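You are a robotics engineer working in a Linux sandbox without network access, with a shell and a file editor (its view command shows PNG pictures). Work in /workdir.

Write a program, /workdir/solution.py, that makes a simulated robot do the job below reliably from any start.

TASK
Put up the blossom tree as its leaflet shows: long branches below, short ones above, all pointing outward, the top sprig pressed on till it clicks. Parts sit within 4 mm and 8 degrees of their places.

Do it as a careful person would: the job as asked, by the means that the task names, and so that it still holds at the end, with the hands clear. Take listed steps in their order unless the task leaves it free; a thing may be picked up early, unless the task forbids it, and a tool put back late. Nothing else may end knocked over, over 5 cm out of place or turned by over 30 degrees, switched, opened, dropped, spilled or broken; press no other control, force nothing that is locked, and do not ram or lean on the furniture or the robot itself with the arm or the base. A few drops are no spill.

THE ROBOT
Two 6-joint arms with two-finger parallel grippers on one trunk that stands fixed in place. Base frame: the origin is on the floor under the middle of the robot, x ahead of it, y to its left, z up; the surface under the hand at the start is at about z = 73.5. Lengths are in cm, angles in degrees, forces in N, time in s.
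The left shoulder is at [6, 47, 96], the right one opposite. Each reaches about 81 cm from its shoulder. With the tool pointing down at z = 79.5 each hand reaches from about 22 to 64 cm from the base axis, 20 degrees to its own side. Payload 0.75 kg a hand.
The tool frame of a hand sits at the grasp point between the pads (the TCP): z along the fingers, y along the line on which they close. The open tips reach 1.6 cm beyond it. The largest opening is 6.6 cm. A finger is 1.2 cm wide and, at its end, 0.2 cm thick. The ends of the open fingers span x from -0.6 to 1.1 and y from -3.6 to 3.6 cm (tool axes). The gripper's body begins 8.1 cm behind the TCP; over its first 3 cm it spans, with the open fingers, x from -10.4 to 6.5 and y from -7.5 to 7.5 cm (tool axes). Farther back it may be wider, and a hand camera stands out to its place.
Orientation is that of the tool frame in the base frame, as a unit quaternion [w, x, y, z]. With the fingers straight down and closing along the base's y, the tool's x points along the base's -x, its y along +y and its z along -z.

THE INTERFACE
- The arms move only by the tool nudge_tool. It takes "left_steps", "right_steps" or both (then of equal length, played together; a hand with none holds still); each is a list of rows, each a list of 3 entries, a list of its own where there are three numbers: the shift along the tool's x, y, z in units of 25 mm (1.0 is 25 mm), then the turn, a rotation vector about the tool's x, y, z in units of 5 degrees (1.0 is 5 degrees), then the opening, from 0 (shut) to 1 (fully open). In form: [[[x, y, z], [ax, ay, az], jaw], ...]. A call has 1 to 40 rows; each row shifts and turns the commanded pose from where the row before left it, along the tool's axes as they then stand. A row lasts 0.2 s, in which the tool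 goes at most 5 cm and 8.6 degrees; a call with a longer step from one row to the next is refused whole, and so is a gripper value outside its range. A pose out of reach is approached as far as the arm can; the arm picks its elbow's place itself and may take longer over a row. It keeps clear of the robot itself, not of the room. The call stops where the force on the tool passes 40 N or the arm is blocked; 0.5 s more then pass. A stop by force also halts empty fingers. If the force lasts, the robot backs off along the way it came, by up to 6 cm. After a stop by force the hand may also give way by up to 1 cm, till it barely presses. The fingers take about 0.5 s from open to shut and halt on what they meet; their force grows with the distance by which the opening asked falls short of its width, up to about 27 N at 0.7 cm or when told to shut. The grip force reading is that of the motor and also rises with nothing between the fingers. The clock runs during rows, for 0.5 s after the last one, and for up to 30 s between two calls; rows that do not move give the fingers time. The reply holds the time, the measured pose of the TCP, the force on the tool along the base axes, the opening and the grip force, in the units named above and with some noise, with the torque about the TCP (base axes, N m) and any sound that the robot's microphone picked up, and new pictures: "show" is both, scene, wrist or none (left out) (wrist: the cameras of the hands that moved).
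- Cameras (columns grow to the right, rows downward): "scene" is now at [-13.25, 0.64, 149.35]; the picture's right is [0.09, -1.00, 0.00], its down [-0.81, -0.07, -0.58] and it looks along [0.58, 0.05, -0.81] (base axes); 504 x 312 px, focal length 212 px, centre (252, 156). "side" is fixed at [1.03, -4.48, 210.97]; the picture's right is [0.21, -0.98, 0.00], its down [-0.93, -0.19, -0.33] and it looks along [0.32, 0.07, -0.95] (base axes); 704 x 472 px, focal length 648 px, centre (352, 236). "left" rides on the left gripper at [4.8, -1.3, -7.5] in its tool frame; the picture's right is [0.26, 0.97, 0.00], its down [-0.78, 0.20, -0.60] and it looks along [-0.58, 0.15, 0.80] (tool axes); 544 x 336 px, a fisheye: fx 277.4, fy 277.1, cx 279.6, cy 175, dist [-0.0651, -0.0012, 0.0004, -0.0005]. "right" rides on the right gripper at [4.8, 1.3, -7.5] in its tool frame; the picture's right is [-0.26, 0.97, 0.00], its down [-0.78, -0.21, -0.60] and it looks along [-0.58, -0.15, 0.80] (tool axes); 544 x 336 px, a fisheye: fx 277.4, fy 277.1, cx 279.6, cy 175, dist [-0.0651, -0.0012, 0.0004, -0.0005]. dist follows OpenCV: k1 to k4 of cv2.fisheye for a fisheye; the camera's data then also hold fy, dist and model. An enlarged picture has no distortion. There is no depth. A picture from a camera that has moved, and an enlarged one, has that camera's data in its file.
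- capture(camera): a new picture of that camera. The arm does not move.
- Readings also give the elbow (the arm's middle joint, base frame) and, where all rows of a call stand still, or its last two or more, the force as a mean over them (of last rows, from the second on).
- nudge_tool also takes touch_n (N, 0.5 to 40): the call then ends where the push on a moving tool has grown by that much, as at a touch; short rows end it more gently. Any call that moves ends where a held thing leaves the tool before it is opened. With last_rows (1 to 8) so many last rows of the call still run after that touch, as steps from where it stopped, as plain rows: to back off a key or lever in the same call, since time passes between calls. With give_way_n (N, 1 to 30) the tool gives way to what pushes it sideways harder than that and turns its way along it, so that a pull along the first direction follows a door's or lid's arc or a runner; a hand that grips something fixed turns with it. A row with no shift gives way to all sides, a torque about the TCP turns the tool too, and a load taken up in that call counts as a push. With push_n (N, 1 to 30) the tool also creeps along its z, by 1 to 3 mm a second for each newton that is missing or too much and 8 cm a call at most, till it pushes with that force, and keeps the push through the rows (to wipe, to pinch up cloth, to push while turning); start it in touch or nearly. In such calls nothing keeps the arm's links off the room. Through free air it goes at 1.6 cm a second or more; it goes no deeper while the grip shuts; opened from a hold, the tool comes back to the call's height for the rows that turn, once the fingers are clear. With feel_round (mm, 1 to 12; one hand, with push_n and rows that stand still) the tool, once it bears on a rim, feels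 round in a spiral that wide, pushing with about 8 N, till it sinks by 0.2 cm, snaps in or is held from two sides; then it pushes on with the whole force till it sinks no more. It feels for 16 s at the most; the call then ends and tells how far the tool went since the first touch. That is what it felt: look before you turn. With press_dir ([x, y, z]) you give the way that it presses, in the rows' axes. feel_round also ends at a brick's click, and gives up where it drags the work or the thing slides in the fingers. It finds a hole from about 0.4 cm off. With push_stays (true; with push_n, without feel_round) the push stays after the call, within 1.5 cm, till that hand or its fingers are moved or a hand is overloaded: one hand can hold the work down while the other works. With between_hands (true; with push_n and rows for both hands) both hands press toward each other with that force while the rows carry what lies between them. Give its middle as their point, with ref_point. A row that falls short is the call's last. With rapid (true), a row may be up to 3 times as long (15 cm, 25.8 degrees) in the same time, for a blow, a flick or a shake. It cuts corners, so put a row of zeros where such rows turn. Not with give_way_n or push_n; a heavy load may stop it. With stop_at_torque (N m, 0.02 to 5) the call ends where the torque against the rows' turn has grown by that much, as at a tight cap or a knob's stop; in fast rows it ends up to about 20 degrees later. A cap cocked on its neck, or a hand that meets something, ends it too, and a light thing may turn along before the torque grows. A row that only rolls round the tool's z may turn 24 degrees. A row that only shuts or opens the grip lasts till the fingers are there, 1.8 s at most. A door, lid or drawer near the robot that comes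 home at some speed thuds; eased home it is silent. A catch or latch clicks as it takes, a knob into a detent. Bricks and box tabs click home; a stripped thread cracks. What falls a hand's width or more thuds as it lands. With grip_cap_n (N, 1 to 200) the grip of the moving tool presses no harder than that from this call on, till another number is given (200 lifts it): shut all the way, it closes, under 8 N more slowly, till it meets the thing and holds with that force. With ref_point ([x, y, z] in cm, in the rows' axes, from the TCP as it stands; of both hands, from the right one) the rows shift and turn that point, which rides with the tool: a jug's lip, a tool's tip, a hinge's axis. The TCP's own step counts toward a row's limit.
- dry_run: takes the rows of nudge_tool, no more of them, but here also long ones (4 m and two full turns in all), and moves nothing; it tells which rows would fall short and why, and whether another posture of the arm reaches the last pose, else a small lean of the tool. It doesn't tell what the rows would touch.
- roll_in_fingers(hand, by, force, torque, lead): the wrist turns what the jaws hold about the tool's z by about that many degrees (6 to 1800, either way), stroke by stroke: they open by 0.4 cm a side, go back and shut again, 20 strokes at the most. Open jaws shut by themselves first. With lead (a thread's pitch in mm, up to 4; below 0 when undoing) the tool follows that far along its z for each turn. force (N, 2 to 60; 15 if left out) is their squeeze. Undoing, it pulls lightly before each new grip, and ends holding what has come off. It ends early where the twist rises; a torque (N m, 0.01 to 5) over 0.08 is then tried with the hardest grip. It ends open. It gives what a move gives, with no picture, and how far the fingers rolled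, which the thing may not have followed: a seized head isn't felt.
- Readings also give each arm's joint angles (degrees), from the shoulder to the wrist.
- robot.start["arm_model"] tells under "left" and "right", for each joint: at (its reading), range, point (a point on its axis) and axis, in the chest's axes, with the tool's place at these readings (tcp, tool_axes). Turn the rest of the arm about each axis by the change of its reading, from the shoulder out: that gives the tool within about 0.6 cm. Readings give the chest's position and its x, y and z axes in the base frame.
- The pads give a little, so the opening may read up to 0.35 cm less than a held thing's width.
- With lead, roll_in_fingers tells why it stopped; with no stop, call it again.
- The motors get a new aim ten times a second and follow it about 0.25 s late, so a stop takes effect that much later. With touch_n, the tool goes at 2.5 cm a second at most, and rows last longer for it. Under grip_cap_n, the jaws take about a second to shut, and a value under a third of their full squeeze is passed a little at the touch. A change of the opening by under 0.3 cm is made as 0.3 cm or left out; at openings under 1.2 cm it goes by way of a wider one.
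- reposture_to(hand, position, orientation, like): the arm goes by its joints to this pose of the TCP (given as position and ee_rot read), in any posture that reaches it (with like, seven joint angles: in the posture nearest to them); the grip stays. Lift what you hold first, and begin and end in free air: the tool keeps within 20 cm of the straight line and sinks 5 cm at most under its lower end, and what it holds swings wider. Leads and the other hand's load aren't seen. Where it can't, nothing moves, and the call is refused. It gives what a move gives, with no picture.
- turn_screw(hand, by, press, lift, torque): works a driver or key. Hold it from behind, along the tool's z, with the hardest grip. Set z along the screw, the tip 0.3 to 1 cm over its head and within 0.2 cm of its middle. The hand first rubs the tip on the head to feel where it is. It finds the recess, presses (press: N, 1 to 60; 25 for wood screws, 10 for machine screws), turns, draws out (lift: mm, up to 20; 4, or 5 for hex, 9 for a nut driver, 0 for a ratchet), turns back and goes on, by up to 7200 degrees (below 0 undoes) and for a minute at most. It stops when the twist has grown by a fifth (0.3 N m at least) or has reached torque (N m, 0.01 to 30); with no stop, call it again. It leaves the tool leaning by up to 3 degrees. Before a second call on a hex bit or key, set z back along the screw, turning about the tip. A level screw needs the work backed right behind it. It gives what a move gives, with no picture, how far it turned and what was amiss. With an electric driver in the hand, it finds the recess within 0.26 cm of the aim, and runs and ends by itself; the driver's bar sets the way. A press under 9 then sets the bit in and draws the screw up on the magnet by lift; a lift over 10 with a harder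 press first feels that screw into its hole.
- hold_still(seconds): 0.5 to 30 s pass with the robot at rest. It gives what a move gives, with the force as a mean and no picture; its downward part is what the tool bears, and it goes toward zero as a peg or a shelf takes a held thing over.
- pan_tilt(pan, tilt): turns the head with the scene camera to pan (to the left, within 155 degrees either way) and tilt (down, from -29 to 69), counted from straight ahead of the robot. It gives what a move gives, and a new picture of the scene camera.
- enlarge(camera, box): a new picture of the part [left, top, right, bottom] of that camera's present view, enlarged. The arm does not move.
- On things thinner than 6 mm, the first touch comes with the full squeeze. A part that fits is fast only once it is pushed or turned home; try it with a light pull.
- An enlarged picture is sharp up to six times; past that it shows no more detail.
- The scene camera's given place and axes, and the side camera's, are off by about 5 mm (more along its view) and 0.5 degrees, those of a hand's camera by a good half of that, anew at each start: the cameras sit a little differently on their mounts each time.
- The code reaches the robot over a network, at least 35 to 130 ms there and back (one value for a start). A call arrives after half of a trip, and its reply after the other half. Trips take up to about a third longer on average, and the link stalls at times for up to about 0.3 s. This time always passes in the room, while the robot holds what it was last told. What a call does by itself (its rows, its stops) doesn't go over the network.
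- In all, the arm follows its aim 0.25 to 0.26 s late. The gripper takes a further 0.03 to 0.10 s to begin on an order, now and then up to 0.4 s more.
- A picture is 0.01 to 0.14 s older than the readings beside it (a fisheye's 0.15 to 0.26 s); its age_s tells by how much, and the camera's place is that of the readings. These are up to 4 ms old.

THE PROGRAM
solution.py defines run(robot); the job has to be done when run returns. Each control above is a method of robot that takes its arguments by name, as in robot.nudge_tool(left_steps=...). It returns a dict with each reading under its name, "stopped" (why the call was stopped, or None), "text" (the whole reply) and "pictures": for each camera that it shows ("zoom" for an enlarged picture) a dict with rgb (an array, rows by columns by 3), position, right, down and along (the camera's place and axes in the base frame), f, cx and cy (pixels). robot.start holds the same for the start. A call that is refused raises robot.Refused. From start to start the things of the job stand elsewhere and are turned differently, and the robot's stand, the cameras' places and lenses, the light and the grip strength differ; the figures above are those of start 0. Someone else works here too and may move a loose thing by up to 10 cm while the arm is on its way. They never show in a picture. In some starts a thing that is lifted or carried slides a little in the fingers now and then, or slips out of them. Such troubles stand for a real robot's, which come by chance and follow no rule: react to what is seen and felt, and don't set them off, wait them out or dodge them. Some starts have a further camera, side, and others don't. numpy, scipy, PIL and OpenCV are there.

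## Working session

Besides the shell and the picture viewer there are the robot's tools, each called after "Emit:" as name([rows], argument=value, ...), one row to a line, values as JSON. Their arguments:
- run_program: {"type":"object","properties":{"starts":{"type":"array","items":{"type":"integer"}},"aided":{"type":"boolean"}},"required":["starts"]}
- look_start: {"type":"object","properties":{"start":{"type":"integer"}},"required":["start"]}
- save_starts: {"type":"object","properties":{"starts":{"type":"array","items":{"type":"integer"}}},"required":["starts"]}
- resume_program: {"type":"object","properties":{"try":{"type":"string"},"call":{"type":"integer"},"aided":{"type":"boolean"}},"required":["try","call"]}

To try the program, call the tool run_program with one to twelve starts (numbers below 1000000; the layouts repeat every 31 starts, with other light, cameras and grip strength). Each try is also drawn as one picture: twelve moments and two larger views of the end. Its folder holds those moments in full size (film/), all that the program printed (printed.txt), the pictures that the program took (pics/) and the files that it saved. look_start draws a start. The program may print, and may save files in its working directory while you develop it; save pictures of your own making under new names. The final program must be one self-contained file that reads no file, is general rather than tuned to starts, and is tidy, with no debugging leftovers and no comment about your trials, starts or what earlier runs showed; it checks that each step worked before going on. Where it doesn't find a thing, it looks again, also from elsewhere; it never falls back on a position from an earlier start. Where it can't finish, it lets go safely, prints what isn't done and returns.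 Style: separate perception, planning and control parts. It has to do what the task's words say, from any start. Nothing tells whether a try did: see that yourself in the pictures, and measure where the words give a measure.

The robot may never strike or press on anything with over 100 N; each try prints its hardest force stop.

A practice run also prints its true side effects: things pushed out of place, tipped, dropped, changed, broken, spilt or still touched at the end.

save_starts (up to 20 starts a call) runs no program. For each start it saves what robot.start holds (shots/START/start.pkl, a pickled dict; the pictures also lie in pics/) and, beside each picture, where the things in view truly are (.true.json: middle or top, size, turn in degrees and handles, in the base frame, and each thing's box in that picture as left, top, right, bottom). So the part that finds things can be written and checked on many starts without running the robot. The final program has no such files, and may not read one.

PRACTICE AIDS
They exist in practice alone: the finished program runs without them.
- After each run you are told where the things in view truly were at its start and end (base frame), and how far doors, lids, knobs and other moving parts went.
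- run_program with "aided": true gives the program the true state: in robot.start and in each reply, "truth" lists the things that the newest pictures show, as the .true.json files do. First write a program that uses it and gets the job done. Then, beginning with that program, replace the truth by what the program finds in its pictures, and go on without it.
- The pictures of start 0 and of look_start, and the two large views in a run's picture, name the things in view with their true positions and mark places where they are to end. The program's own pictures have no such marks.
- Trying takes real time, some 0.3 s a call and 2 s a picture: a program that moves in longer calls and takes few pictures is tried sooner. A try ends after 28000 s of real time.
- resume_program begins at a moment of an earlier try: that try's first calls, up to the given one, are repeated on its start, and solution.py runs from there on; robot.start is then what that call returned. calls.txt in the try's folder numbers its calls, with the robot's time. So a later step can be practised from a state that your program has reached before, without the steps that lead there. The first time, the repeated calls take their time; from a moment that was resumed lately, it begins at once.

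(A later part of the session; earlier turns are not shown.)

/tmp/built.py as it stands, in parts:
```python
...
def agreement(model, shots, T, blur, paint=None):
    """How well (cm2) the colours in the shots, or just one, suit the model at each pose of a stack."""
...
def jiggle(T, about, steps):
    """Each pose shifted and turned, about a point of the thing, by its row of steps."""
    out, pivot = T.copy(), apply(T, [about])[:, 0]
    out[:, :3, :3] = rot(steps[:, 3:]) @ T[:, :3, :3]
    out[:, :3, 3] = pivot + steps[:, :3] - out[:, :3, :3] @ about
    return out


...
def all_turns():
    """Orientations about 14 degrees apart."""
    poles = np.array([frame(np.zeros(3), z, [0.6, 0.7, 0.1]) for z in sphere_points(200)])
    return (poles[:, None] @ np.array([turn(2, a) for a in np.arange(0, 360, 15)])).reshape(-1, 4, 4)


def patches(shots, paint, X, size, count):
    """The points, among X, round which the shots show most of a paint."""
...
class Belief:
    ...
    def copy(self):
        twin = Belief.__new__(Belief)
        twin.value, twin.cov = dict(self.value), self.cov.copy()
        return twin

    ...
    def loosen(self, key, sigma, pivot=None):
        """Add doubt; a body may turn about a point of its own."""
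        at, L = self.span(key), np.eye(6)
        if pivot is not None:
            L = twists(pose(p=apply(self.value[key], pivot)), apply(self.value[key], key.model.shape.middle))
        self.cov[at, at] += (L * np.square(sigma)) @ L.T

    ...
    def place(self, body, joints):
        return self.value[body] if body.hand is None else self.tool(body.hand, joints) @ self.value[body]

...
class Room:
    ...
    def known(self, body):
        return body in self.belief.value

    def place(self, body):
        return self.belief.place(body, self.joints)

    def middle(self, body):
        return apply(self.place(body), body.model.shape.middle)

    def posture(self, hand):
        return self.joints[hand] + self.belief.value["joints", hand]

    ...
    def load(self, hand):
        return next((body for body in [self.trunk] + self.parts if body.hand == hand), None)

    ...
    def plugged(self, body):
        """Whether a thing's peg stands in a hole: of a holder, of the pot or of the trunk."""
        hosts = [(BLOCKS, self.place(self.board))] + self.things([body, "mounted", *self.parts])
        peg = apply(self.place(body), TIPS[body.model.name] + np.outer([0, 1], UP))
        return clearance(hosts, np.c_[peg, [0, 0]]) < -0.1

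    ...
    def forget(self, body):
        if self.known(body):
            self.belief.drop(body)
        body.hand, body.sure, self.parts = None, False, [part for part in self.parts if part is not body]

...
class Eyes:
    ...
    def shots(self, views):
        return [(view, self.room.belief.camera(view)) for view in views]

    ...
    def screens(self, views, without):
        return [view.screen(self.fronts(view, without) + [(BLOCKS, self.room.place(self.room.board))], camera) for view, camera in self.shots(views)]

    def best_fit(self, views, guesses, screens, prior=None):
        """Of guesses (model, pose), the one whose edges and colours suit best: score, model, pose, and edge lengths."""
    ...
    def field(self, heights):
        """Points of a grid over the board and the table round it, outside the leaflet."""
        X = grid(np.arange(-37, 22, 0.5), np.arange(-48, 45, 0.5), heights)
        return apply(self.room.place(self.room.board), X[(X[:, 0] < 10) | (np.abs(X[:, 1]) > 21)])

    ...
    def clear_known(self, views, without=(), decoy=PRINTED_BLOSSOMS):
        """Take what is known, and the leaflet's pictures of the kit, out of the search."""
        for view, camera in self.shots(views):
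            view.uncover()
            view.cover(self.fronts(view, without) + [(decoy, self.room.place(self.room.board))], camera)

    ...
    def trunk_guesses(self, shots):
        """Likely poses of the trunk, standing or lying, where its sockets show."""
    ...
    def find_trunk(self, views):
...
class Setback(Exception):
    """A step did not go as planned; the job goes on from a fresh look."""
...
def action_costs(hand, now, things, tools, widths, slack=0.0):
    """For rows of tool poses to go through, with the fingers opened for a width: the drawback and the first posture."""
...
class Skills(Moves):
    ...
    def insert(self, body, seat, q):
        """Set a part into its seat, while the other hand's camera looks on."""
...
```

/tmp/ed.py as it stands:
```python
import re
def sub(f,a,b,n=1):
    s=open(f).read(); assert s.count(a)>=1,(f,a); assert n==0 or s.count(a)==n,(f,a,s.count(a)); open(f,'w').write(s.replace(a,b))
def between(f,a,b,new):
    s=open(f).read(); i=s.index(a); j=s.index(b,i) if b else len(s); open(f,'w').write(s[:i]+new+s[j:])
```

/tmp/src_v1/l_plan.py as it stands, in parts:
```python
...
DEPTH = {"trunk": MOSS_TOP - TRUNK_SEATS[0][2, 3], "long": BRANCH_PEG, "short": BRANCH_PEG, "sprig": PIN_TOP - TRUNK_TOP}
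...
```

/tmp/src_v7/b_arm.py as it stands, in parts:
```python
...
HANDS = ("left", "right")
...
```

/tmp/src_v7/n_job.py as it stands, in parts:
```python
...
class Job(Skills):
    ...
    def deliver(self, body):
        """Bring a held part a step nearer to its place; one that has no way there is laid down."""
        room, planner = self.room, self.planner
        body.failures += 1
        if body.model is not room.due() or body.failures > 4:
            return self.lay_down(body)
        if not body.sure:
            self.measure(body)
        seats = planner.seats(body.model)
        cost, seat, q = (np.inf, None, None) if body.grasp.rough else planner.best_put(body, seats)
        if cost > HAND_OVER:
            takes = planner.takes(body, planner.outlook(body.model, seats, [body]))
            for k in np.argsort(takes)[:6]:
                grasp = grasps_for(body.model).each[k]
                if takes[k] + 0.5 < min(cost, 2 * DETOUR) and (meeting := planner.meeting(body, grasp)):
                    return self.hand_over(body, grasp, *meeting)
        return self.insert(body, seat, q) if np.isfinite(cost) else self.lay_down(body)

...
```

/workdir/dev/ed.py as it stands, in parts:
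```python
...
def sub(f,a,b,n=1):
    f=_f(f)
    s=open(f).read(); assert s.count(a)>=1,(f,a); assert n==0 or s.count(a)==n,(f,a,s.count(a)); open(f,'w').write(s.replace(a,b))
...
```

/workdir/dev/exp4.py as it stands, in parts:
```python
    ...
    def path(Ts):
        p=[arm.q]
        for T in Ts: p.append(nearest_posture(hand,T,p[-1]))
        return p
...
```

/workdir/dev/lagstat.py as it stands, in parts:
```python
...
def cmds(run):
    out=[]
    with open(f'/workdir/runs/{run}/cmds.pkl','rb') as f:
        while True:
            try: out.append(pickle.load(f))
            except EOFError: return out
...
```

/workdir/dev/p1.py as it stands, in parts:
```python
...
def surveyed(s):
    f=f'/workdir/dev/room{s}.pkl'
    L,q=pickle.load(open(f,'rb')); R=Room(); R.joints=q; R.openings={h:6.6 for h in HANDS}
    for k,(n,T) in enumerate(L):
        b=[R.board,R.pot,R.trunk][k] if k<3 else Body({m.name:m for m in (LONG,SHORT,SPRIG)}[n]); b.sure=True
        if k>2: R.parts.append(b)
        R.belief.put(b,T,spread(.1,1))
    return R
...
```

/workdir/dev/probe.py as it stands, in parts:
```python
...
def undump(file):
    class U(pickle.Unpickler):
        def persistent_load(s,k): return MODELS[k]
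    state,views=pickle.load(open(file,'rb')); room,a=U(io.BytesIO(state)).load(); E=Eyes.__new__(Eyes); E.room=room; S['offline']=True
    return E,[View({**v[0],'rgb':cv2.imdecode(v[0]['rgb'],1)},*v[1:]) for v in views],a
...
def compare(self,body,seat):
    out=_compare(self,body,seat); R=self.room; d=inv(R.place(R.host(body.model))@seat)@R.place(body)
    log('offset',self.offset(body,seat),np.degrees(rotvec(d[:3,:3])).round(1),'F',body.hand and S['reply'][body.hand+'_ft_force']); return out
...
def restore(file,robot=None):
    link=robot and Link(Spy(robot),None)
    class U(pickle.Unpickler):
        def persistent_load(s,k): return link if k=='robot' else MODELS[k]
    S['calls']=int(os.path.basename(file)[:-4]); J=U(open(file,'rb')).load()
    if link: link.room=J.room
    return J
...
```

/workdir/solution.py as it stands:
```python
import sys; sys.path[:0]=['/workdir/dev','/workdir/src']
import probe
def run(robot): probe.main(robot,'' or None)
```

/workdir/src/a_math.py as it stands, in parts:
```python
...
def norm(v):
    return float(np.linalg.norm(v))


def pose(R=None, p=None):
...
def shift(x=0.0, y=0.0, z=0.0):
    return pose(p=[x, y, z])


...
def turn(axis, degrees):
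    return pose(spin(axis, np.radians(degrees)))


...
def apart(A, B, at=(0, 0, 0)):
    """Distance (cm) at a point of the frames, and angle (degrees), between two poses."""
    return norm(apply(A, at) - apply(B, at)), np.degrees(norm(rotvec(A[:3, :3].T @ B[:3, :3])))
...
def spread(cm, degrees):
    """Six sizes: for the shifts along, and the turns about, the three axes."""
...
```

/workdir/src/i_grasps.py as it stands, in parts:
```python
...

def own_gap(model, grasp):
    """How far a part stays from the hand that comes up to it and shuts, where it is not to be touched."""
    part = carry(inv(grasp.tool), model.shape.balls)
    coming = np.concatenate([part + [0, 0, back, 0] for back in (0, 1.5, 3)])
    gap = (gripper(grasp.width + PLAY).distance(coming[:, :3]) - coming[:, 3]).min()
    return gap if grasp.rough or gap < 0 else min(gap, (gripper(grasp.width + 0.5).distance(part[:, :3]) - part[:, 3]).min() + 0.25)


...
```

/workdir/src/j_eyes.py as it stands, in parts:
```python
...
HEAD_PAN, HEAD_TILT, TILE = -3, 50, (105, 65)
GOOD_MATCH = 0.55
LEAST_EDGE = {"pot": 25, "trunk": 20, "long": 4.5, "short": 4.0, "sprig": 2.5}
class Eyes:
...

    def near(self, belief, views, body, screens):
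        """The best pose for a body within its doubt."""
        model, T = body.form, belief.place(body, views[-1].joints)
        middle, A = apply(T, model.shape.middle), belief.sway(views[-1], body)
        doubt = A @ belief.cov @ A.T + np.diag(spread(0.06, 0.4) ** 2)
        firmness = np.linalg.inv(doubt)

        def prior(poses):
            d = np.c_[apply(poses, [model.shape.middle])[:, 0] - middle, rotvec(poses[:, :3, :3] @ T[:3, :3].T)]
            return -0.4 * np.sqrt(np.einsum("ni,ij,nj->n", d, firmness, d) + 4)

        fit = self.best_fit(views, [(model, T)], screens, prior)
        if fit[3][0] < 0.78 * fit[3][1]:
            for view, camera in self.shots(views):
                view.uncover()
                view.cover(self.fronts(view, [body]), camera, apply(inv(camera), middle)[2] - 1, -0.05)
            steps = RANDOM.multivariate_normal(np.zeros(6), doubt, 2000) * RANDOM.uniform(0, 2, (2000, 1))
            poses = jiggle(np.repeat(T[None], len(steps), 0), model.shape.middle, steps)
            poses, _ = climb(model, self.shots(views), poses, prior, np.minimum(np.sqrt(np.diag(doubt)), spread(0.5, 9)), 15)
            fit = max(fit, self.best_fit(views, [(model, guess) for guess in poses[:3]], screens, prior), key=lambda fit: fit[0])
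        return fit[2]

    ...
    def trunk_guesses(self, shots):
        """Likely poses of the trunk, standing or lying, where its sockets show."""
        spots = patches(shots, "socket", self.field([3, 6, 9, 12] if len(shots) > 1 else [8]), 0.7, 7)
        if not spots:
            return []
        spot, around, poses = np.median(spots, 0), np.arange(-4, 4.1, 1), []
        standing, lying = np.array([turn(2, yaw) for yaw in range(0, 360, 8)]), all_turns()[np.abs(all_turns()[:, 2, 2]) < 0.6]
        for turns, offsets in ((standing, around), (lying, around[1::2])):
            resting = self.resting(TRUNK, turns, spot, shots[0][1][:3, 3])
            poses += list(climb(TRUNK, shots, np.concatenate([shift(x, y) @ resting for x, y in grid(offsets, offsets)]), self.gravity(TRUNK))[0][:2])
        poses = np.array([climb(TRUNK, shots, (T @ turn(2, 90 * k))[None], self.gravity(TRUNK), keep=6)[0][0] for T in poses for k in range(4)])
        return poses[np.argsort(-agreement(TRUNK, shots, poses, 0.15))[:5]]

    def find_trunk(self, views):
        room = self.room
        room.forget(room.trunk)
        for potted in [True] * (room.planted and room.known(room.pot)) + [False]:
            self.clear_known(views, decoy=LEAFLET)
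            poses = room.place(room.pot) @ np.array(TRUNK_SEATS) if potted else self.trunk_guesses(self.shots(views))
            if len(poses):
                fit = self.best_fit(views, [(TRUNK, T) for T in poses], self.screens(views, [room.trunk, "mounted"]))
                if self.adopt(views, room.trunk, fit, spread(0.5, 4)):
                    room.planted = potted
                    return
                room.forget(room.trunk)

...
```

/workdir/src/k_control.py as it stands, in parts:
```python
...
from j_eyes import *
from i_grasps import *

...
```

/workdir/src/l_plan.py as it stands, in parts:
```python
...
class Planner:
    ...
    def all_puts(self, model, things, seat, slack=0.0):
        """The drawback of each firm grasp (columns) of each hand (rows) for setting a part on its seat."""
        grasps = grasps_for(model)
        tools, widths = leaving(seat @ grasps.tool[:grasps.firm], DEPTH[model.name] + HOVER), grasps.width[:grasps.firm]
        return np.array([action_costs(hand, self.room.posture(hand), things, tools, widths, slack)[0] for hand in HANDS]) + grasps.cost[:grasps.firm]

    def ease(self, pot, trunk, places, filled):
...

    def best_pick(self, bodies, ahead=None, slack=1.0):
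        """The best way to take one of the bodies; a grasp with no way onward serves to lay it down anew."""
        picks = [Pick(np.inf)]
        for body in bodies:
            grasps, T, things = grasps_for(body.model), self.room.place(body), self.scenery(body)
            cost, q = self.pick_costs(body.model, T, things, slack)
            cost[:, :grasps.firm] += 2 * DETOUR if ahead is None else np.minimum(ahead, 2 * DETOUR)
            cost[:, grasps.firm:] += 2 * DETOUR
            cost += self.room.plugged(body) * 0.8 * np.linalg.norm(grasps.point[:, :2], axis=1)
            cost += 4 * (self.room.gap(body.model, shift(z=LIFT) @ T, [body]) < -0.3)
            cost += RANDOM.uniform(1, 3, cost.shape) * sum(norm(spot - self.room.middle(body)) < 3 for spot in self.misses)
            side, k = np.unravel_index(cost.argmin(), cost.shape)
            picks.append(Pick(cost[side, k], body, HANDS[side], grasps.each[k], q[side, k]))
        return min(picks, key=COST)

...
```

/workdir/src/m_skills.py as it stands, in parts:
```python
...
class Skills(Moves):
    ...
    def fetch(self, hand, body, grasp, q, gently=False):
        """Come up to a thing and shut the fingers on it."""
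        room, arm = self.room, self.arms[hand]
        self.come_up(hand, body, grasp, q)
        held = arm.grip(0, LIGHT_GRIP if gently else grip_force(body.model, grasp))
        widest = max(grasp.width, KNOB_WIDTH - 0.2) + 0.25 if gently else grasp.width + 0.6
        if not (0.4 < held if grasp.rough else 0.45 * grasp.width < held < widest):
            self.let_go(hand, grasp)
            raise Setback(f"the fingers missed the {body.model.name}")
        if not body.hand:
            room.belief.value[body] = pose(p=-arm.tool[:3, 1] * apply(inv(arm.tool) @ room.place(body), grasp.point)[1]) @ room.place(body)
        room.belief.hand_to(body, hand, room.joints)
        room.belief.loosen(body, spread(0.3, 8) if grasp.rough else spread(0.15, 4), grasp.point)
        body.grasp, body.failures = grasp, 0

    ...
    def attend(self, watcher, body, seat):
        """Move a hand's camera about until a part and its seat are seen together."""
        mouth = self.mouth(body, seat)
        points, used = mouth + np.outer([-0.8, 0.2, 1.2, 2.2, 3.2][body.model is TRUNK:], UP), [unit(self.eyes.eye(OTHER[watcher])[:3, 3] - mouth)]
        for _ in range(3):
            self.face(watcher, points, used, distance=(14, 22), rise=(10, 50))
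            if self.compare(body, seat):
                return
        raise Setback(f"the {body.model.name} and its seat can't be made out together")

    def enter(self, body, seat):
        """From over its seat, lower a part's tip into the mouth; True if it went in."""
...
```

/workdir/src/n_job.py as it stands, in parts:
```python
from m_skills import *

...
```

```bash
cd /workdir && cat dev/ed.py; cat > /tmp/e1.py <<'E'
import sys; sys.path.insert(0,'/workdir/dev')
from ed import *
sub('j_eyes','''"""Likely poses of the trunk, standing or lying, where its sockets show."""''','''"""Likely poses of the trunk, standing, leaning or lying, where its sockets show."""''')
sub('j_eyes','''        standing, lying = np.array([turn(2, yaw) for yaw in range(0, 360, 8)]), all_turns()[np.abs(all_turns()[:, 2, 2]) < 0.6]
        for turns, offsets in ((standing, around), (lying, around[1::2])):
''','''        standing, rise = np.array([turn(2, yaw) for yaw in range(0, 360, 8)]), all_turns()[:, 2, 2]
        for turns, offsets in ((standing, around), (all_turns()[rise >= 0.6], around[1::2]), (all_turns()[np.abs(rise) < 0.6], around[1::2])):
''')
E
cat > dev/q.py <<'E'
from p1 import *
import probe,glob
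probe.log=lambda *a:None; probe.overlay=lambda *a,**k:None
for f in sorted(glob.glob('runs/034_start105/dump/*_parts.pkl')):
    n=int(os.path.basename(f)[:4])
    if not 25<=n<=324: continue
    E,views,a=probe.undump(f)
    if a: continue
    t=time.time(); R=E.room; R.forget(R.trunk); E.clear_known(views,decoy=LEAFLET)
    sp=patches(E.shots(views),'socket',E.field([8]),.7,7)
    if not sp: continue
    E.find_trunk(views)
    print(n,views[0].camera,len(sp),np.median(sp,0).round(),R.known(R.trunk) and (R.place(R.trunk)[:3,3].round(1),R.place(R.trunk)[:3,2].round(2)),round(time.time()-t,1))
E
dev/py dev/q.py; dev/py /tmp/e1.py; echo; dev/py dev/q.py
```

```text
import re
def _f(f): return f if '.' in f else f'/workdir/src/{f}.py'
def sub(f,a,b,n=1):
    f=_f(f)
    s=open(f).read(); assert s.count(a)>=1,(f,a); assert n==0 or s.count(a)==n,(f,a,s.count(a)); open(f,'w').write(s.replace(a,b))
def between(f,a,b,new):
    f=_f(f)
    s=open(f).read(); i=s.index(a); j=s.index(b,i) if b else len(s); open(f,'w').write(s[:i]+new+s[j:])
25 scene 7 [23.  9. 82.] False 2.7
42 scene 7 [22.  9. 82.] (array([19.6, 14.2, 73.1]), array([ 0.53, -0.41,  0.74])) 2.4
161 left 7 [25.  8. 82.] False 2.4
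167 left 3 [23. 14. 82.] False 2.2
211 scene 7 [24. 10. 82.] (array([19.7, 13.8, 73.1]), array([ 0.53, -0.4 ,  0.74])) 2.1
265 right 4 [47. -5. 82.] False 2.4
285 left 7 [24. 11. 82.] (array([19.6, 13.9, 73.1]), array([ 0.53, -0.41,  0.74])) 2.4
287 right 2 [28.  4. 82.] False 2.2
324 scene 7 [24. 10. 82.] (array([19.7, 13.8, 73.1]), array([ 0.53, -0.4 ,  0.74])) 2.6

25 scene 7 [23.  9. 82.] (array([19.4, 13.7, 73.2]), array([ 0.53, -0.42,  0.74])) 3.1
42 scene 7 [22.  9. 82.] (array([19.6, 14.2, 73.1]), array([ 0.53, -0.41,  0.74])) 2.6
161 left 7 [25.  8. 82.] (array([20.1, 14. , 73.2]), array([ 0.54, -0.41,  0.74])) 3.0
167 left 3 [23. 14. 82.] False 2.6
211 scene 7 [24. 10. 82.] (array([19.7, 13.8, 73.1]), array([ 0.53, -0.4 ,  0.74])) 2.9
265 right 4 [47. -5. 82.] False 2.7
285 left 7 [24. 11. 82.] (array([19.6, 13.9, 73.1]), array([ 0.53, -0.41,  0.74])) 2.7
287 right 2 [28.  4. 82.] False 2.9
324 scene 7 [24. 10. 82.] False 2.9
```

```bash
cd /workdir && cat > dev/q.py <<'E'
from p1 import *
import probe,glob
probe.log=lambda *a:None; probe.overlay=lambda *a,**k:None
truth=None
for n in (211,25,42,161,167,285,324):
    E,views,a=probe.undump(f'runs/034_start105/dump/{n:04d}_parts.pkl')
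    R=E.room; b0=R.belief.copy(); out=[]
    for k in range(6):
        R.belief=b0.copy(); R.forget(R.trunk); E.clear_known(views,decoy=LEAFLET); shots=E.shots(views)
        poses=E.trunk_guesses(shots)
        fit=E.best_fit(views,[(TRUNK,T) for T in poses],E.screens(views,[R.trunk]))
        if truth is None and fit[3][0]>.75*fit[3][1]: truth=fit[2]
        out.append('%.2f(%s)'%(fit[3][0]/fit[3][1],'' if truth is None else ' '.join('%.0f'%apart(T,truth)[1] for T in poses)))
    print(n,truth is not None and agreement(TRUNK,shots,np.array([truth,poses[0]]),.15).round(1),*out)
E
dev/py dev/q.py
```

```text
211 False 0.67() 0.66() 0.62() 0.68() 0.71() 0.63()
25 False 0.57() 0.69() 0.48() 0.57() 0.59() 0.56()
42 [27.5 34. ] 0.57() 0.82(20 11 6 88 130) 0.57(7 19 20 10 90) 0.58(7 19 89 115 176) 0.67(7 9 20 10 82) 0.66(7 20 11 88 175)
161 [ 0.5 13.4] 0.55(167 169 3 139 133) 0.83(155 166 2 3 133) 0.55(167 166 2 4 96) 0.81(159 2 2 3 177) 0.82(159 168 2 100 4) 0.56(167 3 102 4 137)
167 [-0.8  4.6] 0.40(98 147 127 176 76) 0.33(121 97 124 171 77) 0.54(97 171 125 68 74) 0.33(98 124 176 71 121) 0.42(99 175 61 76 69) 0.30(76 77 118 123 77)
285 [34.2 37.9] 0.83(6 7 84 83 7) 0.83(5 7 6 84 84) 0.83(4 6 8 84 83) 0.83(5 6 7 5 8) 0.83(7 8 2 83 84) 0.83(6 7 84 82 180)
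324 [22.9 35.3] 0.54(9 9 11 131 128) 0.52(10 19 11 130 177) 0.51(10 20 12 21 6) 0.60(8 20 11 130 108) 0.68(7 21 11 129 129) 0.64(7 19 131 108 109)
```

```bash
cd /workdir && cat > dev/q.py <<'E'
from p1 import *
import probe,glob
probe.log=lambda *a:None; probe.overlay=lambda *a,**k:None
truth=pose(np.eye(3))
E,views,a=probe.undump('runs/034_start105/dump/0352_parts.pkl'); 
J=probe.restore('runs/034_start105/ck/380.pkl'); truth=shift(z=-2.4)@J.room.place(J.room.trunk)
for n in (211,25,42,161,167,285,324):
    E,views,a=probe.undump(f'runs/034_start105/dump/{n:04d}_parts.pkl')
    R=E.room; b0=R.belief.copy(); out=[]; t=time.time()
    for k in range(5):
        R.belief=b0.copy(); R.forget(R.trunk); E.clear_known(views,decoy=LEAFLET); shots=E.shots(views)
        poses=E.trunk_guesses(shots); sc=E.screens(views,[R.trunk])
        fit=E.best_fit(views,[(TRUNK,T) for T in poses],sc)
        s='%.2f/%.0f'%(fit[3][0]/fit[3][1],apart(fit[2],truth)[1])
        for _ in range(2):
            tried=jiggle(np.repeat(fit[2][None],6,0),TRUNK.shape.middle,RANDOM.normal(size=(6,6))*spread(.2,3))
            fit=max(fit,E.best_fit(views,[(TRUNK,T) for T in tried],sc),key=lambda f:f[0])
        out.append(s+'>%.2f/%.0f'%(fit[3][0]/fit[3][1],apart(fit[2],truth)[1]))
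    print(n,*out,round(time.time()-t))
E
dev/py dev/q.py
```

```text
211 0.67/3>0.83/2 0.70/3>0.83/2 0.70/3>0.83/2 0.70/3>0.83/2 0.56/4>0.82/2 16
25 0.57/5>0.81/3 0.42/6>0.82/3 0.49/7>0.49/7 0.54/5>0.82/3 0.54/6>0.83/3 17
42 0.55/6>0.82/2 0.58/4>0.82/2 0.68/2>0.82/2 0.82/2>0.82/2 0.81/2>0.82/2 14
161 0.54/5>0.83/2 0.53/4>0.83/2 0.55/5>0.83/2 0.83/2>0.83/2 0.81/2>0.83/2 14
167 0.33/170>0.39/171 0.45/75>0.45/75 0.40/73>0.40/73 0.38/171>0.38/171 0.48/95>0.48/95 14
285 0.83/2>0.84/2 0.83/2>0.83/2 0.34/3>0.83/2 0.83/2>0.84/2 0.83/2>0.83/2 15
324 0.65/3>0.84/2 0.62/4>0.84/2 0.58/6>0.84/2 0.52/6>0.52/6 0.40/9>0.44/10 14
```

```bash
cd /workdir && cat > /tmp/e2.py <<'E'
import sys; sys.path.insert(0,'/workdir/dev')
from ed import *
sub('j_eyes','GOOD_MATCH = 0.55','GOOD_MATCH, CLOSE_MATCH = 0.55, 0.78')
sub('j_eyes','if fit[3][0] < 0.78 * fit[3][1]:','if fit[3][0] < CLOSE_MATCH * fit[3][1]:')
sub('j_eyes','''    def near(self, belief''','''    def polish(self, views, fit, screens):
        """Try small changes of a fit whose edges don't suit closely."""
        for _ in range(3):
            _, model, T, (matched, open_) = fit
            if matched < CLOSE_MATCH * open_:
                tried = jiggle(np.repeat(T[None], 6, 0), model.shape.middle, RANDOM.normal(size=(6, 6)) * spread(0.2, 3))
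                fit = max(fit, self.best_fit(views, [(model, guess) for guess in tried], screens), key=lambda fit: fit[0])
        return fit

    def near(self, belief''')
sub('j_eyes','''                fit = self.best_fit(views, [(TRUNK, T) for T in poses], self.screens(views, [room.trunk, "mounted"]))
''','''                screens = self.screens(views, [room.trunk, "mounted"])
                fit = self.polish(views, self.best_fit(views, [(TRUNK, T) for T in poses], screens), screens)
''')
# A
sub('i_grasps','''def own_gap(''','''def on_peg(model, points):
    """Whether these points of a part will be inside its seat."""
    return points[..., 2] < TIPS[model.name][2] + DEPTH[model.name]


def own_gap(''')
sub('l_plan','''        return np.array([action_costs(hand, self.room.posture(hand), things, tools, widths, slack)[0] for hand in HANDS]) + grasps.cost[:grasps.firm]
''','''        own = np.where(on_peg(model, grasps.point), np.inf, grasps.cost)[:grasps.firm]
        return np.array([action_costs(hand, self.room.posture(hand), things, tools, widths, slack)[0] for hand in HANDS]) + own
''')
sub('n_job','if body.grasp.rough else planner.best_put','if body.grasp.rough or on_peg(body.model, body.grasp.point) else planner.best_put')
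E
dev/py /tmp/e2.py; cat > dev/q.py <<'E'
from p1 import *
import probe,pickle
probe.log=lambda *a:None
f=open('runs/034_start138/cmds.pkl','rb'); L=[]
try:
    while True: L.append(pickle.load(f))
except EOFError: pass
for n in (178,201,295,316,340,360,109,248):
    c=[c for c in L if c['call']<=n][-1]; print(n,np.degrees(c['read']).round())
E
dev/py dev/q.py; grep -h "SETBACK" runs/02[89]*/log.txt runs/03[14]*/log.txt | sed 's/.*SETBACK //' | cut -c1-70 | sort | uniq -c | sort -rn
```

```text
178 [  42.   23.  129.   66.  -14. -118.]
201 [ 41.  23. 128.  67. -14.  60.]
295 [  42.   23.  129. -115.   16.   62.]
316 [ 41.  23. 127.  77. -11.  50.]
340 [  42.   23.  129. -116.   17.   64.]
360 [ 46.  27. 134.  46. -35.  82.]
109 [ 25.  41.  81.  27.  53. -78.]
248 [  68.   51.   82.  -33.   94. -153.]
     11 the fingers missed the short
      8 the left arm can't reach that far
      5 no sprig can be got at
      4 the left hand was held up on its way
      3 the trunk is not where it was
      3 the long does not go in
      2 the trunk and its seat can't be made out together
      2 the tree is not where it was slid to
      2 the sprig has moved
      2 the sprig can't be made out in the hand
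      2 the right arm stopped: stopped in row 6 (right hand): the held thing l
      2 the left arm stopped: stopped in row 4 (left hand): the held thing lef
      2 the fingers missed the long
      1 the trunk has moved
      1 the sprig is not where it was
      1 the short is not where it was
      1 the short does not go in
      1 the right hand's camera has seen too little
      1 the right arm stopped: stopped in row 4 (right hand): the held thing l
      1 the right arm stopped: stopped in row 16 (right hand): the held thing 
      1 the right arm did not get where it was sent
      1 the right arm can't reach that far
      1 the long is not where it was
      1 the left arm stopped: stopped in row 7 (left hand): the held thing lef
      1 the left arm stopped: stopped in row 12 (left hand): the held thing le
```

```bash
cd /workdir && cat > /tmp/e3.py <<'E'
import sys; sys.path.insert(0,'/workdir/dev')
from ed import *
sub('l_plan','''            cost += self.room.plugged(body) * 0.8 * np.linalg.norm(grasps.point[:, :2], axis=1)
''','''            if self.room.plugged(body):
                levers, straight_wrist = np.linalg.norm(grasps.point[:, :2], axis=1), np.maximum(1 - np.abs(q[..., 4]) / 0.45, 0)
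                cost += 0.8 * levers + 20 * (levers > 0.5) * straight_wrist
''')
sub('l_plan','''sum(norm(spot - self.room.middle(body)) < 3 for spot in self.misses)
''','''self.missed(body)
''')
sub('l_plan','''    def best_pick(self''','''    def missed(self, body):
        """How many picks have been begun, and not finished, where this thing is."""
        return sum(norm(spot - self.room.middle(body)) < 3 for spot in self.misses)

    def best_pick(self''')
sub('m_skills','''        if not (0.4 < held if grasp.rough''','''        if gently and held >= widest and self.planner.missed(body) > 1:
            grasp = grasp._replace(width=held, rough=True)
        if not (0.4 < held if grasp.rough''')
sub('m_skills','''"""Come up to a thing and shut the fingers on it."""''','''"""Come up to a thing and shut the fingers on it; a gentle grip that keeps ending too wide will do as a rough one."""''')
sub('m_skills','''            if self.compare(body, seat):
                return
        raise Setback(f"the {body.model.name} and its seat''','''            if self.compare(body, seat):
                return
        for hand in HANDS:
            self.room.belief.loosen(("joints", hand), np.full(6, np.radians(0.5)))
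        raise Setback(f"the {body.model.name} and its seat''')
sub('m_skills','''"""Move a hand's camera about until a part and its seat are seen together."""''','''"""Move a hand's camera about until a part and its seat are seen together; if they aren't, the arms' offsets are in doubt too."""''')
E
dev/py /tmp/e3.py; grep -n "def inverse" -A22 src/b_arm.py; cat dev/p6.py; cat dev/use.sh
```

```text
39:def inverse(hand, T):
40-    """Both wrist postures (axis -2) for one or many tool poses; out of reach, the elbow is straight."""
41-    s = -SIDE[hand]
42-    w = T[..., :3, 3] - WRIST_TO_TCP * T[..., :3, 2] - SHOULDER[hand]
43-    heading = np.arctan2(w[..., 1], w[..., 0])
44-    bend = np.arccos(np.clip(((w * w).sum(-1) - UPPER_ARM ** 2 - FOREARM ** 2) / (2 * UPPER_ARM * FOREARM), -1, 1))
45-    lean = (np.arctan2(np.hypot(w[..., 0], w[..., 1]), w[..., 2])
46-            - np.arctan2(FOREARM * np.sin(bend), UPPER_ARM + FOREARM * np.cos(bend)))
47-    M = np.swapaxes(spin(2, heading) @ spin(1, lean + bend), -1, -2) @ T[..., :3, :3]
48-    q = np.stack([s * heading, lean - KINK, bend + KINK, s * np.arctan2(M[..., 1, 2], M[..., 0, 2]),
49-                  np.arccos(np.clip(M[..., 2, 2], -1, 1)), s * np.arctan2(M[..., 2, 1], -M[..., 2, 0])], -1)
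50-    return np.stack([q, wrap(q * [1, 1, 1, 1, -1, 1] + [0, 0, 0, np.pi, 0, np.pi])], -2)
51-
52-
53-def nearest_posture(hand, T, like):
54-    """The joint angles for tool poses T that lie nearest to the angles `like`."""
55-    like = np.asarray(like)[..., None, :]
56-    both = like + wrap(inverse(hand, T) - like)
57-    cost = np.abs(both - like).sum(-1)
58-    return np.where((cost[..., 0] <= cost[..., 1])[..., None], both[..., 0, :], both[..., 1, :])
59-
60-
61-def in_range(q, degrees_over=0.0):
# planner walks on layouts mixed from the recorded ones
import sys,os,glob,re
from p1 import *
import probe
probe.log=lambda *a:None
def pool():
    f='/workdir/dev/pool.pkl'
    if os.path.exists(f): return pickle.load(open(f,'rb'))
    out=[]
    for run in sorted(glob.glob('/workdir/runs/02[156]_start*')):
        n=int(re.search(r'^\[(\d+) \S+ +pick_up',open(run+'/log.txt').read(),re.M)[1]); n=max(k for k in (int(x[:-4]) for x in os.listdir(run+'/ck')) if k<=n)
        R=probe.restore(f'{run}/ck/{n}.pkl').room; B=inv(R.place(R.board))
        out.append((R.place(R.board),[(b.model.name,B@R.place(b)) for b in [R.pot,R.trunk]+R.parts]))
    pickle.dump(out,open(f,'wb')); return out
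def mixed(seed):
    rng=np.random.default_rng(seed); L=pool(); every=[x for _,l in L for x in l]; R=Room()
    R.joints={h:probe.PARKED[h].copy() for h in HANDS}; R.openings={h:6.6 for h in HANDS}
    B=upright([[rng.uniform(55,62),rng.uniform(-10,4),BOARD_TOP,rng.uniform(-3,3)]])[0]; R.belief.put(R.board,B,spread(.1,1))
    for name in ['pot','trunk']+['long']*4+['short']*3+['sprig']:
        m=probe.MODELS[name]; own=[T for n,T in every if n==name]
        while True:
            T=own[rng.integers(len(own))]; held=name!='pot' and tilt_of(T)<8 and clearance([(BLOCKS,np.eye(4))],np.r_[apply(T,TIPS[name]),0][None])<0
            if not held: T=moved(T,np.r_[rng.normal(size=2)*(1.5 if name in('pot','trunk') else 3),0,0,0,rng.uniform(-np.pi,np.pi)],apply(T,m.shape.middle))
            balls=carry(B@T,m.shape.balls)
            if not held and name!='pot':
                T=shift(z=-R.floor_gap(m,(B@T)[None])[0])@T; balls=carry(B@T,m.shape.balls)
            if clearance(R.things()+([] if held else R.furniture()[2:]),balls)>0.1: break
        b={'pot':R.pot,'trunk':R.trunk}.get(name) or Body(m); b.sure=True
        if name not in('pot','trunk'): R.parts.append(b)
        R.belief.put(b,B@T,spread(.1,1))
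    return R
if __name__=='__main__':
    if len(sys.argv)==1:
        for B,l in pool(): print(B[:2,3].round(),l[0][1][:2,3].round(),round(yaw_of(l[0][1]))%90,len(l),end=' | ')
    for s in map(int,sys.argv[1:]):
        R=mixed(s); print('seed',s,'board',R.place(R.board)[:2,3].round(),'pot',R.middle(R.pot)[:2].round(),flush=True); walk(R); print('end',s,R.due() and R.due().name,flush=True)
#!/bin/bash
# solution.py := instrumented development version; optional checkpoint to resume from
cat > /workdir/solution.py <<EOT
import sys; sys.path[:0]=['/workdir/dev','/workdir/src']
import probe
def run(robot): probe.main(robot,'$1' or None)
EOT
```

```bash
cd /workdir && dev/use.sh /workdir/runs/034_start106/ck/568.pkl && (nohup dev/py dev/p6.py 201 202 203 204 205 206 207 208 > /tmp/p6a.txt 2>&1 &) ; echo ok
```

```text
ok
```

Emit:
resume_program(try="034_start106", call=568)

```text
start 106: the program ran to its end; ended at 1368 s after 217 calls; force stops 0; side effects: none; picture: runs/035_start106/film.png
truly, at the start (base frame, cm): blue glazed pot middle [60.2, -7.2, 77.1], turned -3.0 degrees; tree trunk middle [41.0, -5.9, 82.7], turned -159.0 degrees; long branch middle [33.1, 19.9, 75.4], turned -119.0 degrees; long branch middle [42.4, 25.6, 75.3], turned 69.0 degrees; long branch middle [53.6, 7.1, 75.9], turned 97.0 degrees; long branch middle [63.9, 25.0, 75.8], turned 125.0 degrees; short branch middle [36.6, -24.6, 76.4], turned 86.0 degrees; short branch middle [43.8, -20.6, 78.7], turned -88.0 degrees; short branch middle [52.3, -20.4, 78.7], turned -88.0 degrees; top sprig middle [38.4, 5.0, 75.5], turned 92.0 degrees; blossom tree work board middle [59.9, -1.5, 75.4], turned -88.0 degrees
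truly, at the end (base frame, cm): blue glazed pot middle [50.6, -8.0, 77.1], turned 5.0 degrees; tree trunk middle [50.6, -8.0, 85.0], turned 4.0 degrees; long branch middle [58.5, -14.8, 86.6], turned -41.0 degrees; long branch middle [43.8, -15.9, 87.4], turned -131.0 degrees; long branch middle [57.3, -0.1, 87.2], turned 49.0 degrees; long branch middle [42.6, -1.3, 86.4], turned 139.0 degrees; short branch middle [48.3, -2.5, 92.3], turned 114.0 degrees; short branch middle [56.5, -7.8, 91.5], turned 4.0 degrees; short branch middle [48.7, -13.7, 91.9], turned -106.0 degrees; top sprig middle [50.7, -7.8, 95.8], turned 56.0 degrees
truly, parts that move: red gift box right front ear turns from 90 (shut) to 0 (open) degrees: -0 at the start, -0 to -0 on the way, -0 at the end; red gift box front wall turns from 90 (shut) to 0 (open) degrees: 0 at the start, 0 to 0 on the way, 0 at the end; red gift box left front ear turns from 90 (shut) to 0 (open) degrees: -0 at the start, -0 to -0 on the way, -0 at the end
DONE
off 0.00/0.0 0.00/0.0 0.00/0.0 0.00/0.0 0.00/0.0 0.00/0.0 0.00/0.0 0.00/0.0 cpu 53 wall 479
```

```bash
cd /workdir && grep -E "SETBACK|pick_up|draw_out|hand_over|insert|lay_down|slide_tree|poke |push_in|revisit|search|heard|shut " runs/035_start106/log.txt | cut -c1-160; cat /tmp/p6a.txt | cut -c1-150 | tail -60
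```

```text
[579 1013s] pick_up short right site2 cost 16.1
[585 1037s]  shut right 1.71 9.9
[585 1037s]  draw_out short
[591 1067s]   shut right 1.01 10.4
[593 1067s] hand_over short site1 [ 66  37  79  94 -31 122] [ 19  29  83  68  82 -99]
[600 1086s]  shut left 0.7 30.4
[605 1090s] hand_over short site2 [ 23  49  81 106 102 -84] [ 48  20  94  78  23 138]
[613 1111s]  shut right 1.29 30.6
[618 1114s] insert short  [ 43  48  38 -14  75  40]
[643 1147s] pick_up sprig left site0 cost 24.8
[649 1165s]  shut left 1.65 9.8
[652 1167s] lay_down sprig
[662 1183s] pick_up sprig left site0 cost 3.1
[667 1196s]  shut left 1.62 9.6
[670 1198s] lay_down sprig
[680 1218s] pick_up sprig left site0 cost 24.4
[687 1237s]  shut left 1.62 10.5
[690 1239s] lay_down sprig
[700 1258s] pick_up sprig left site0 cost 6.2
[705 1270s]  shut left 1.57 10.5
[708 1272s] insert sprig  [ 64  56  42 -72  55  87]
[769 1348s]   !! nudge_tool None heard: snap
end 203 None
seed 204 board [59.  1.] pot [51.  7.]
  sprig [51. -8.] tilt 4 pick r0 5.1 aside (2s) lay [ 40. -21.  77.] tilt 70 3s
  trunk [35.  1.] tilt 0 pick l0 0.7  (2s) put 0.5 awk 1.9 3s
  long [65. 25.] tilt 92 pick l1 5.4  (2s) > r0 put 1.2 4s
  long [50. 28.] tilt 8 pick l0 1.8  (2s) put 1.6 3s
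  long [33. 21.] tilt 2 pick l0 2.1  (2s) put 1.3 2s
  long [58. 29.] tilt 55 pick l2 9.9  (1s) > r1 > l2 put 1.9 2s
  short [ 53. -20.] tilt 127 pick r1 4.4  (2s) > l0 put 0.9 2s
  short [ 36. -27.] tilt 132 pick r1 5.1  (1s) > l2 put 0.3 1s
  short [ 64. -14.] tilt 127 pick r2 13.3  (0s) > l0 > r1 > l0 put 0.4 1s
  sprig [ 40. -21.] tilt 70 pick r0 2.2  (1s) put 1.5 1s
end 204 None
seed 205 board [61. -7.] pot [53. -7.]
  trunk [38. -8.] tilt 0 pick r0 0.5  (2s) put 0.3 awk 2.4 3s
  long [35. 12.] tilt 2 pick l2 3.7  (3s) put 0.7 3s
  long [44. 12.] tilt 2 pick r2 4.9  (2s) put 0.9 2s
  long [53. 13.] tilt 3 pick l3 13.5  (1s) > r0 > l1 > r0 put 0.4 3s
  long [63. 13.] tilt 5 pick l-1R 32.3  (1s) > r3 put 0.3 1s
  short [ 33. -31.] tilt 127 pick r1 5.9  (1s) > l2 put 1.2 2s
  short [ 62. -38.] tilt 136 pick r1 6.8  (1s) > l2 put 1.8 1s
  sprig [ 60. -19.] tilt 4 pick r0 25.2 aside (0s) lay [ 44. -32.  77.] tilt 65 2s
  short [ 66. -14.] tilt 128 pick r2 15.2  (1s) > l1 > r2 put 0.4 1s
  sprig [ 44. -32.] tilt 65 pick r0 1.4  (1s) put 0.9 1s
end 205 None
seed 206 board [61. -5.] pot [54. -8.]
  trunk [37. -6.] tilt 0 pick r0 0.5  (2s) put 0.3 awk 1.7 3s
  long [55. 12.] tilt 135 pick l1 8.6  (2s) > r0 put 0.4 3s
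  long [28. 21.] tilt 59 pick l2 2.1  (2s) put 0.8 2s
  long [43. 14.] tilt 3 pick l0 5.5  (2s) > r3 put 0.4 2s
  long [53. 15.] tilt 2 pick l0 11.4  (1s) > r1 > l0 > r3 put 0.3 2s
  short [ 35. -27.] tilt 125 pick r1 5.7  (1s) > l0 put 2.3 2s
  short [ 37. -38.] tilt 127 pick r1 6.7  (1s) > l2 put 1.8 1s
  short [ 67. -34.] tilt 136 pick r2 8.7  (0s) > l1 > r2 put 0.3 1s
  sprig [ 56. -30.] tilt 105 pick r0 3.5  (1s) put 2.0 1s
end 206 None
seed 207 board [57. -3.] pot [45. -4.]
  trunk [34.  1.] tilt 0 pick r0 0.6  (4s) put 0.3 awk 1.4 5s
  sprig [33.  3.] tilt 92 pick l0 24.4 aside (2s) lay [57. 18. 77.] tilt 107 3s
  long [49. 16.] tilt 3 pick l0 1.1  (3s) put 0.3 4s
  long [31. 16.] tilt 3 pick l0 1.6  (3s) put 0.4 3s
  long [65. 31.] tilt 55 pick l3 3.1  (2s) put 1.0 2s
  long [36. 18.] tilt 9 pick l0 5.4  (2s) > r3 put 0.4 2s
  short [ 54. -28.] tilt 136 pick r1 4.3  (2s) > l0 put 0.9 3s
  short [ 34. -28.] tilt 128 pick r1 5.1  (1s) > l2 put 0.3 2s
  short [ 58. -14.] tilt 127 pick r2 10.7  (1s) > l1 > r0 put 1.0 1s
  sprig [57. 18.] tilt 107 pick l0 3.2  (1s) put 1.9 1s
end 207 None
seed 208 board [62. -0.] pot [54. -4.]
  trunk [36.  7.] tilt 0 pick l0 0.5  (2s) put 0.3 awk 2.2 2s
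  long [37. 25.] tilt 58 pick l2 1.7  (2s) put 0.6 3s
  long [50. 21.] tilt 52 pick l1 4.6  (2s) > r0 put 0.4 3s
  long [70. 28.] tilt 54 pick l0 4.8  (2s) > r3 put 0.3 2s
  long [64. 19.] tilt 5 pick l2 13.3  (2s) > r1 > l0 > r3 put 0.3 2s
  short [ 44. -19.] tilt 3 pick r2 4.4  (2s) put 0.4 2s
  short [ 44. -24.] tilt 127 pick r1 5.1  (1s) > l2 put 0.4 1s
  short [ 67. -13.] tilt 128 pick r1 12.6  (0s) > l0 > r2 put 1.0 1s
  sprig [ 60. -17.] tilt 92 pick r0 25.5  (1s) lay [ 40. -22.  76.] tilt 98 3s
  sprig [ 40. -22.] tilt 98 pick r0 2.8  (1s) put 2.3 1s
end 208 None
```

```bash
cd /workdir && grep -E "^end|Trace|Error" /tmp/p6a.txt | tr '\n' ' '; echo; awk -F'[][ ]' '$2>=660 && $2<=772' runs/035_start106/log.txt | grep -v " obs " | cut -c1-130
```

```text
end 201 None end 202 None end 203 None end 204 None end 205 None end 206 None end 207 None end 208 None 
[662 1183s]  parts sp[36 22]/91 sure 1 of 1
[662 1183s] seats [0. 0. 0. 0.]
[662 1183s] pick_up sprig left site0 cost 3.1
[665 1192s]  settle 0.06 0.4d -> 0.06 0.4d in 0
[666 1193s]  slide come_up [-0.07 -0.14 -0.08] 0.2d F [1.4, 0.0, 2.5]
[667 1196s]  shut left 1.62 9.6
[668 1198s]  measure sprig
[670 1198s] ---- step sprig cpu 30
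[670 1198s] seats [0. 0. 0. 0.]
[670 1198s] best_put inf
[670 1198s] takes inf
[670 1198s] lay_down sprig
[670 1198s]  seats [0. 0. 0. 0.]
[676 1211s] ---- step sprig cpu 32
[676 1211s] inspect sprig
[680 1218s]  parts sp[39 20]/92 sure 1 of 1
[680 1218s] seats [0. 0. 0. 0.]
[680 1218s] pick_up sprig left site0 cost 24.4
[685 1233s]  settle 0.23 0.3d -> 0.14 0.1d in 2
[686 1234s]  slide come_up [0.17 0.   0.04] 0.5d F [-5.6, 4.2, 2.6]
[687 1237s]  shut left 1.62 10.5
[688 1239s]  measure sprig
[690 1239s] ---- step sprig cpu 36
[690 1239s] seats [0. 0. 0. 0.]
[690 1239s] best_put inf
[690 1239s] takes inf
[690 1239s] lay_down sprig
[690 1239s]  seats [0. 0. 0. 0.]
[696 1252s] ---- step sprig cpu 39
[696 1252s] inspect sprig
[700 1258s]  parts sp[38 21]/92 sure 1 of 1
[700 1258s] seats [0. 0. 0. 0.]
[700 1258s] pick_up sprig left site0 cost 6.2
[703 1265s]  settle 0.09 0.5d -> 0.09 0.5d in 0
[704 1267s]  slide come_up [-0.08  0.06 -0.19] 0.3d F [5.5, -3.0, 6.0]
[705 1270s]  shut left 1.57 10.5
[706 1272s]  measure sprig
[708 1272s] ---- step sprig cpu 42
[708 1272s] seats [0. 0. 0. 0.]
[708 1272s] best_put 2.1
[708 1272s] insert sprig  [ 64  56  42 -72  55  87]
[708 1272s]  park right
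[714 1289s]  offset [0.06 0.27 2.49] [ 1.  -0.  -0.6] F [-3.7, 7.3, -0.2]
[714 1289s]  enter sprig 
[718 1292s]   offset [0.11 0.11 2.07] [ 0.7  0.8 -0.1] F [0.2, 1.3, 2.5]
[723 1301s]   settle 0.17 0.3d -> 0.09 0.6d in 4
[724 1303s]   slide enter [-0.9   0.07 -0.25] 0.6d F [-1.4, 0.6, 6.3]
[727 1303s]   offset [-0.04  0.18  1.26] [-0.9 -0.5  0.3] F [-1.4, 0.6, 6.3]
[727 1303s]  enter sprig 
[728 1306s]   slide enter [0.9  0.19 0.22] 0.8d F [0.4, -3.2, -3.1]
[731 1306s]   offset [ 0.04 -0.01  0.93] [ 1.5 -0.5  0.2] F [0.4, -3.2, -3.1]
[732 1308s]   force left [7.2, -16.1, -1.6] follow
[732 1308s]   slide enter [1.16 0.29 0.26] 1.5d F [7.2, -16.1, -1.6]
[736 1315s]   settle 1.25 1.5d -> 0.28 0.5d in 4
[737 1317s]   slide enter [-0.7   0.01 -0.12] 0.8d F [0.5, -4.8, 7.5]
[740 1317s]   offset [ 0.23 -0.03  1.19] [ 0.8  0.3 -0.6] F [0.5, -4.8, 7.5]
[740 1317s]  enter sprig 
[741 1319s]   slide enter [0.56 0.23 0.1 ] 0.6d F [-1.9, 4.0, 1.2]
[744 1319s]   offset [0.17 0.18 1.32] [0.9 0.1 0.2] F [-1.9, 4.0, 1.2]
[749 1328s]   settle 0.32 0.4d -> 0.36 0.6d in 4
[750 1330s]   slide enter [-0.64 -0.07 -0.24] 0.6d F [-5.3, 10.4, 5.5]
[753 1330s]   offset [-0.08  0.18  1.19] [-1.6  0.1  0.2] F [-5.3, 10.4, 5.5]
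[753 1330s]  enter sprig 
[754 1332s]   slide enter [0.85 0.22 0.17] 0.8d F [-6.3, 12.9, 1.0]
[757 1332s]   offset [0.16 0.03 1.05] [ 1.4 -0.1  0.7] F [-6.3, 12.9, 1.0]
[758 1335s]   slide enter [0.8  0.16 0.17] 0.8d F [7.1, -13.8, -2.2]
[762 1342s]   settle 0.85 0.8d -> 0.77 0.8d in 4
[766 1343s]   offset [0.03 0.02 0.21] [ 1.   0.3 -0.2] F [0.5, -2.2, 2.2]
[766 1343s]  fix sprig 
[768 1347s]   press -5.0 F [5.9, -11.3, 3.1] [49.79 -7.57 94.45]
[769 1348s]   !! nudge_tool None heard: snap
[769 1348s]   press -9.0 F [-1.8, 5.9, 12.0] [49.89 -7.77 94.3 ]
[770 1349s]   press -2.0 F [6.7, -12.0, 1.6] [49.88 -7.72 94.32]
[772 1353s]   slide let_go [ 0.45 -0.1   0.07] 0.7d F [5.6, -12.2, -2.7]
```

```bash
cd /workdir && dev/use.sh && cat solution.py && df -h /workdir | tail -1 && du -sh runs
```

```text
import sys; sys.path[:0]=['/workdir/dev','/workdir/src']
import probe
def run(robot): probe.main(robot,'' or None)
/dev/vda        252G  9.2G   73G  12% /
7.5G	runs
```

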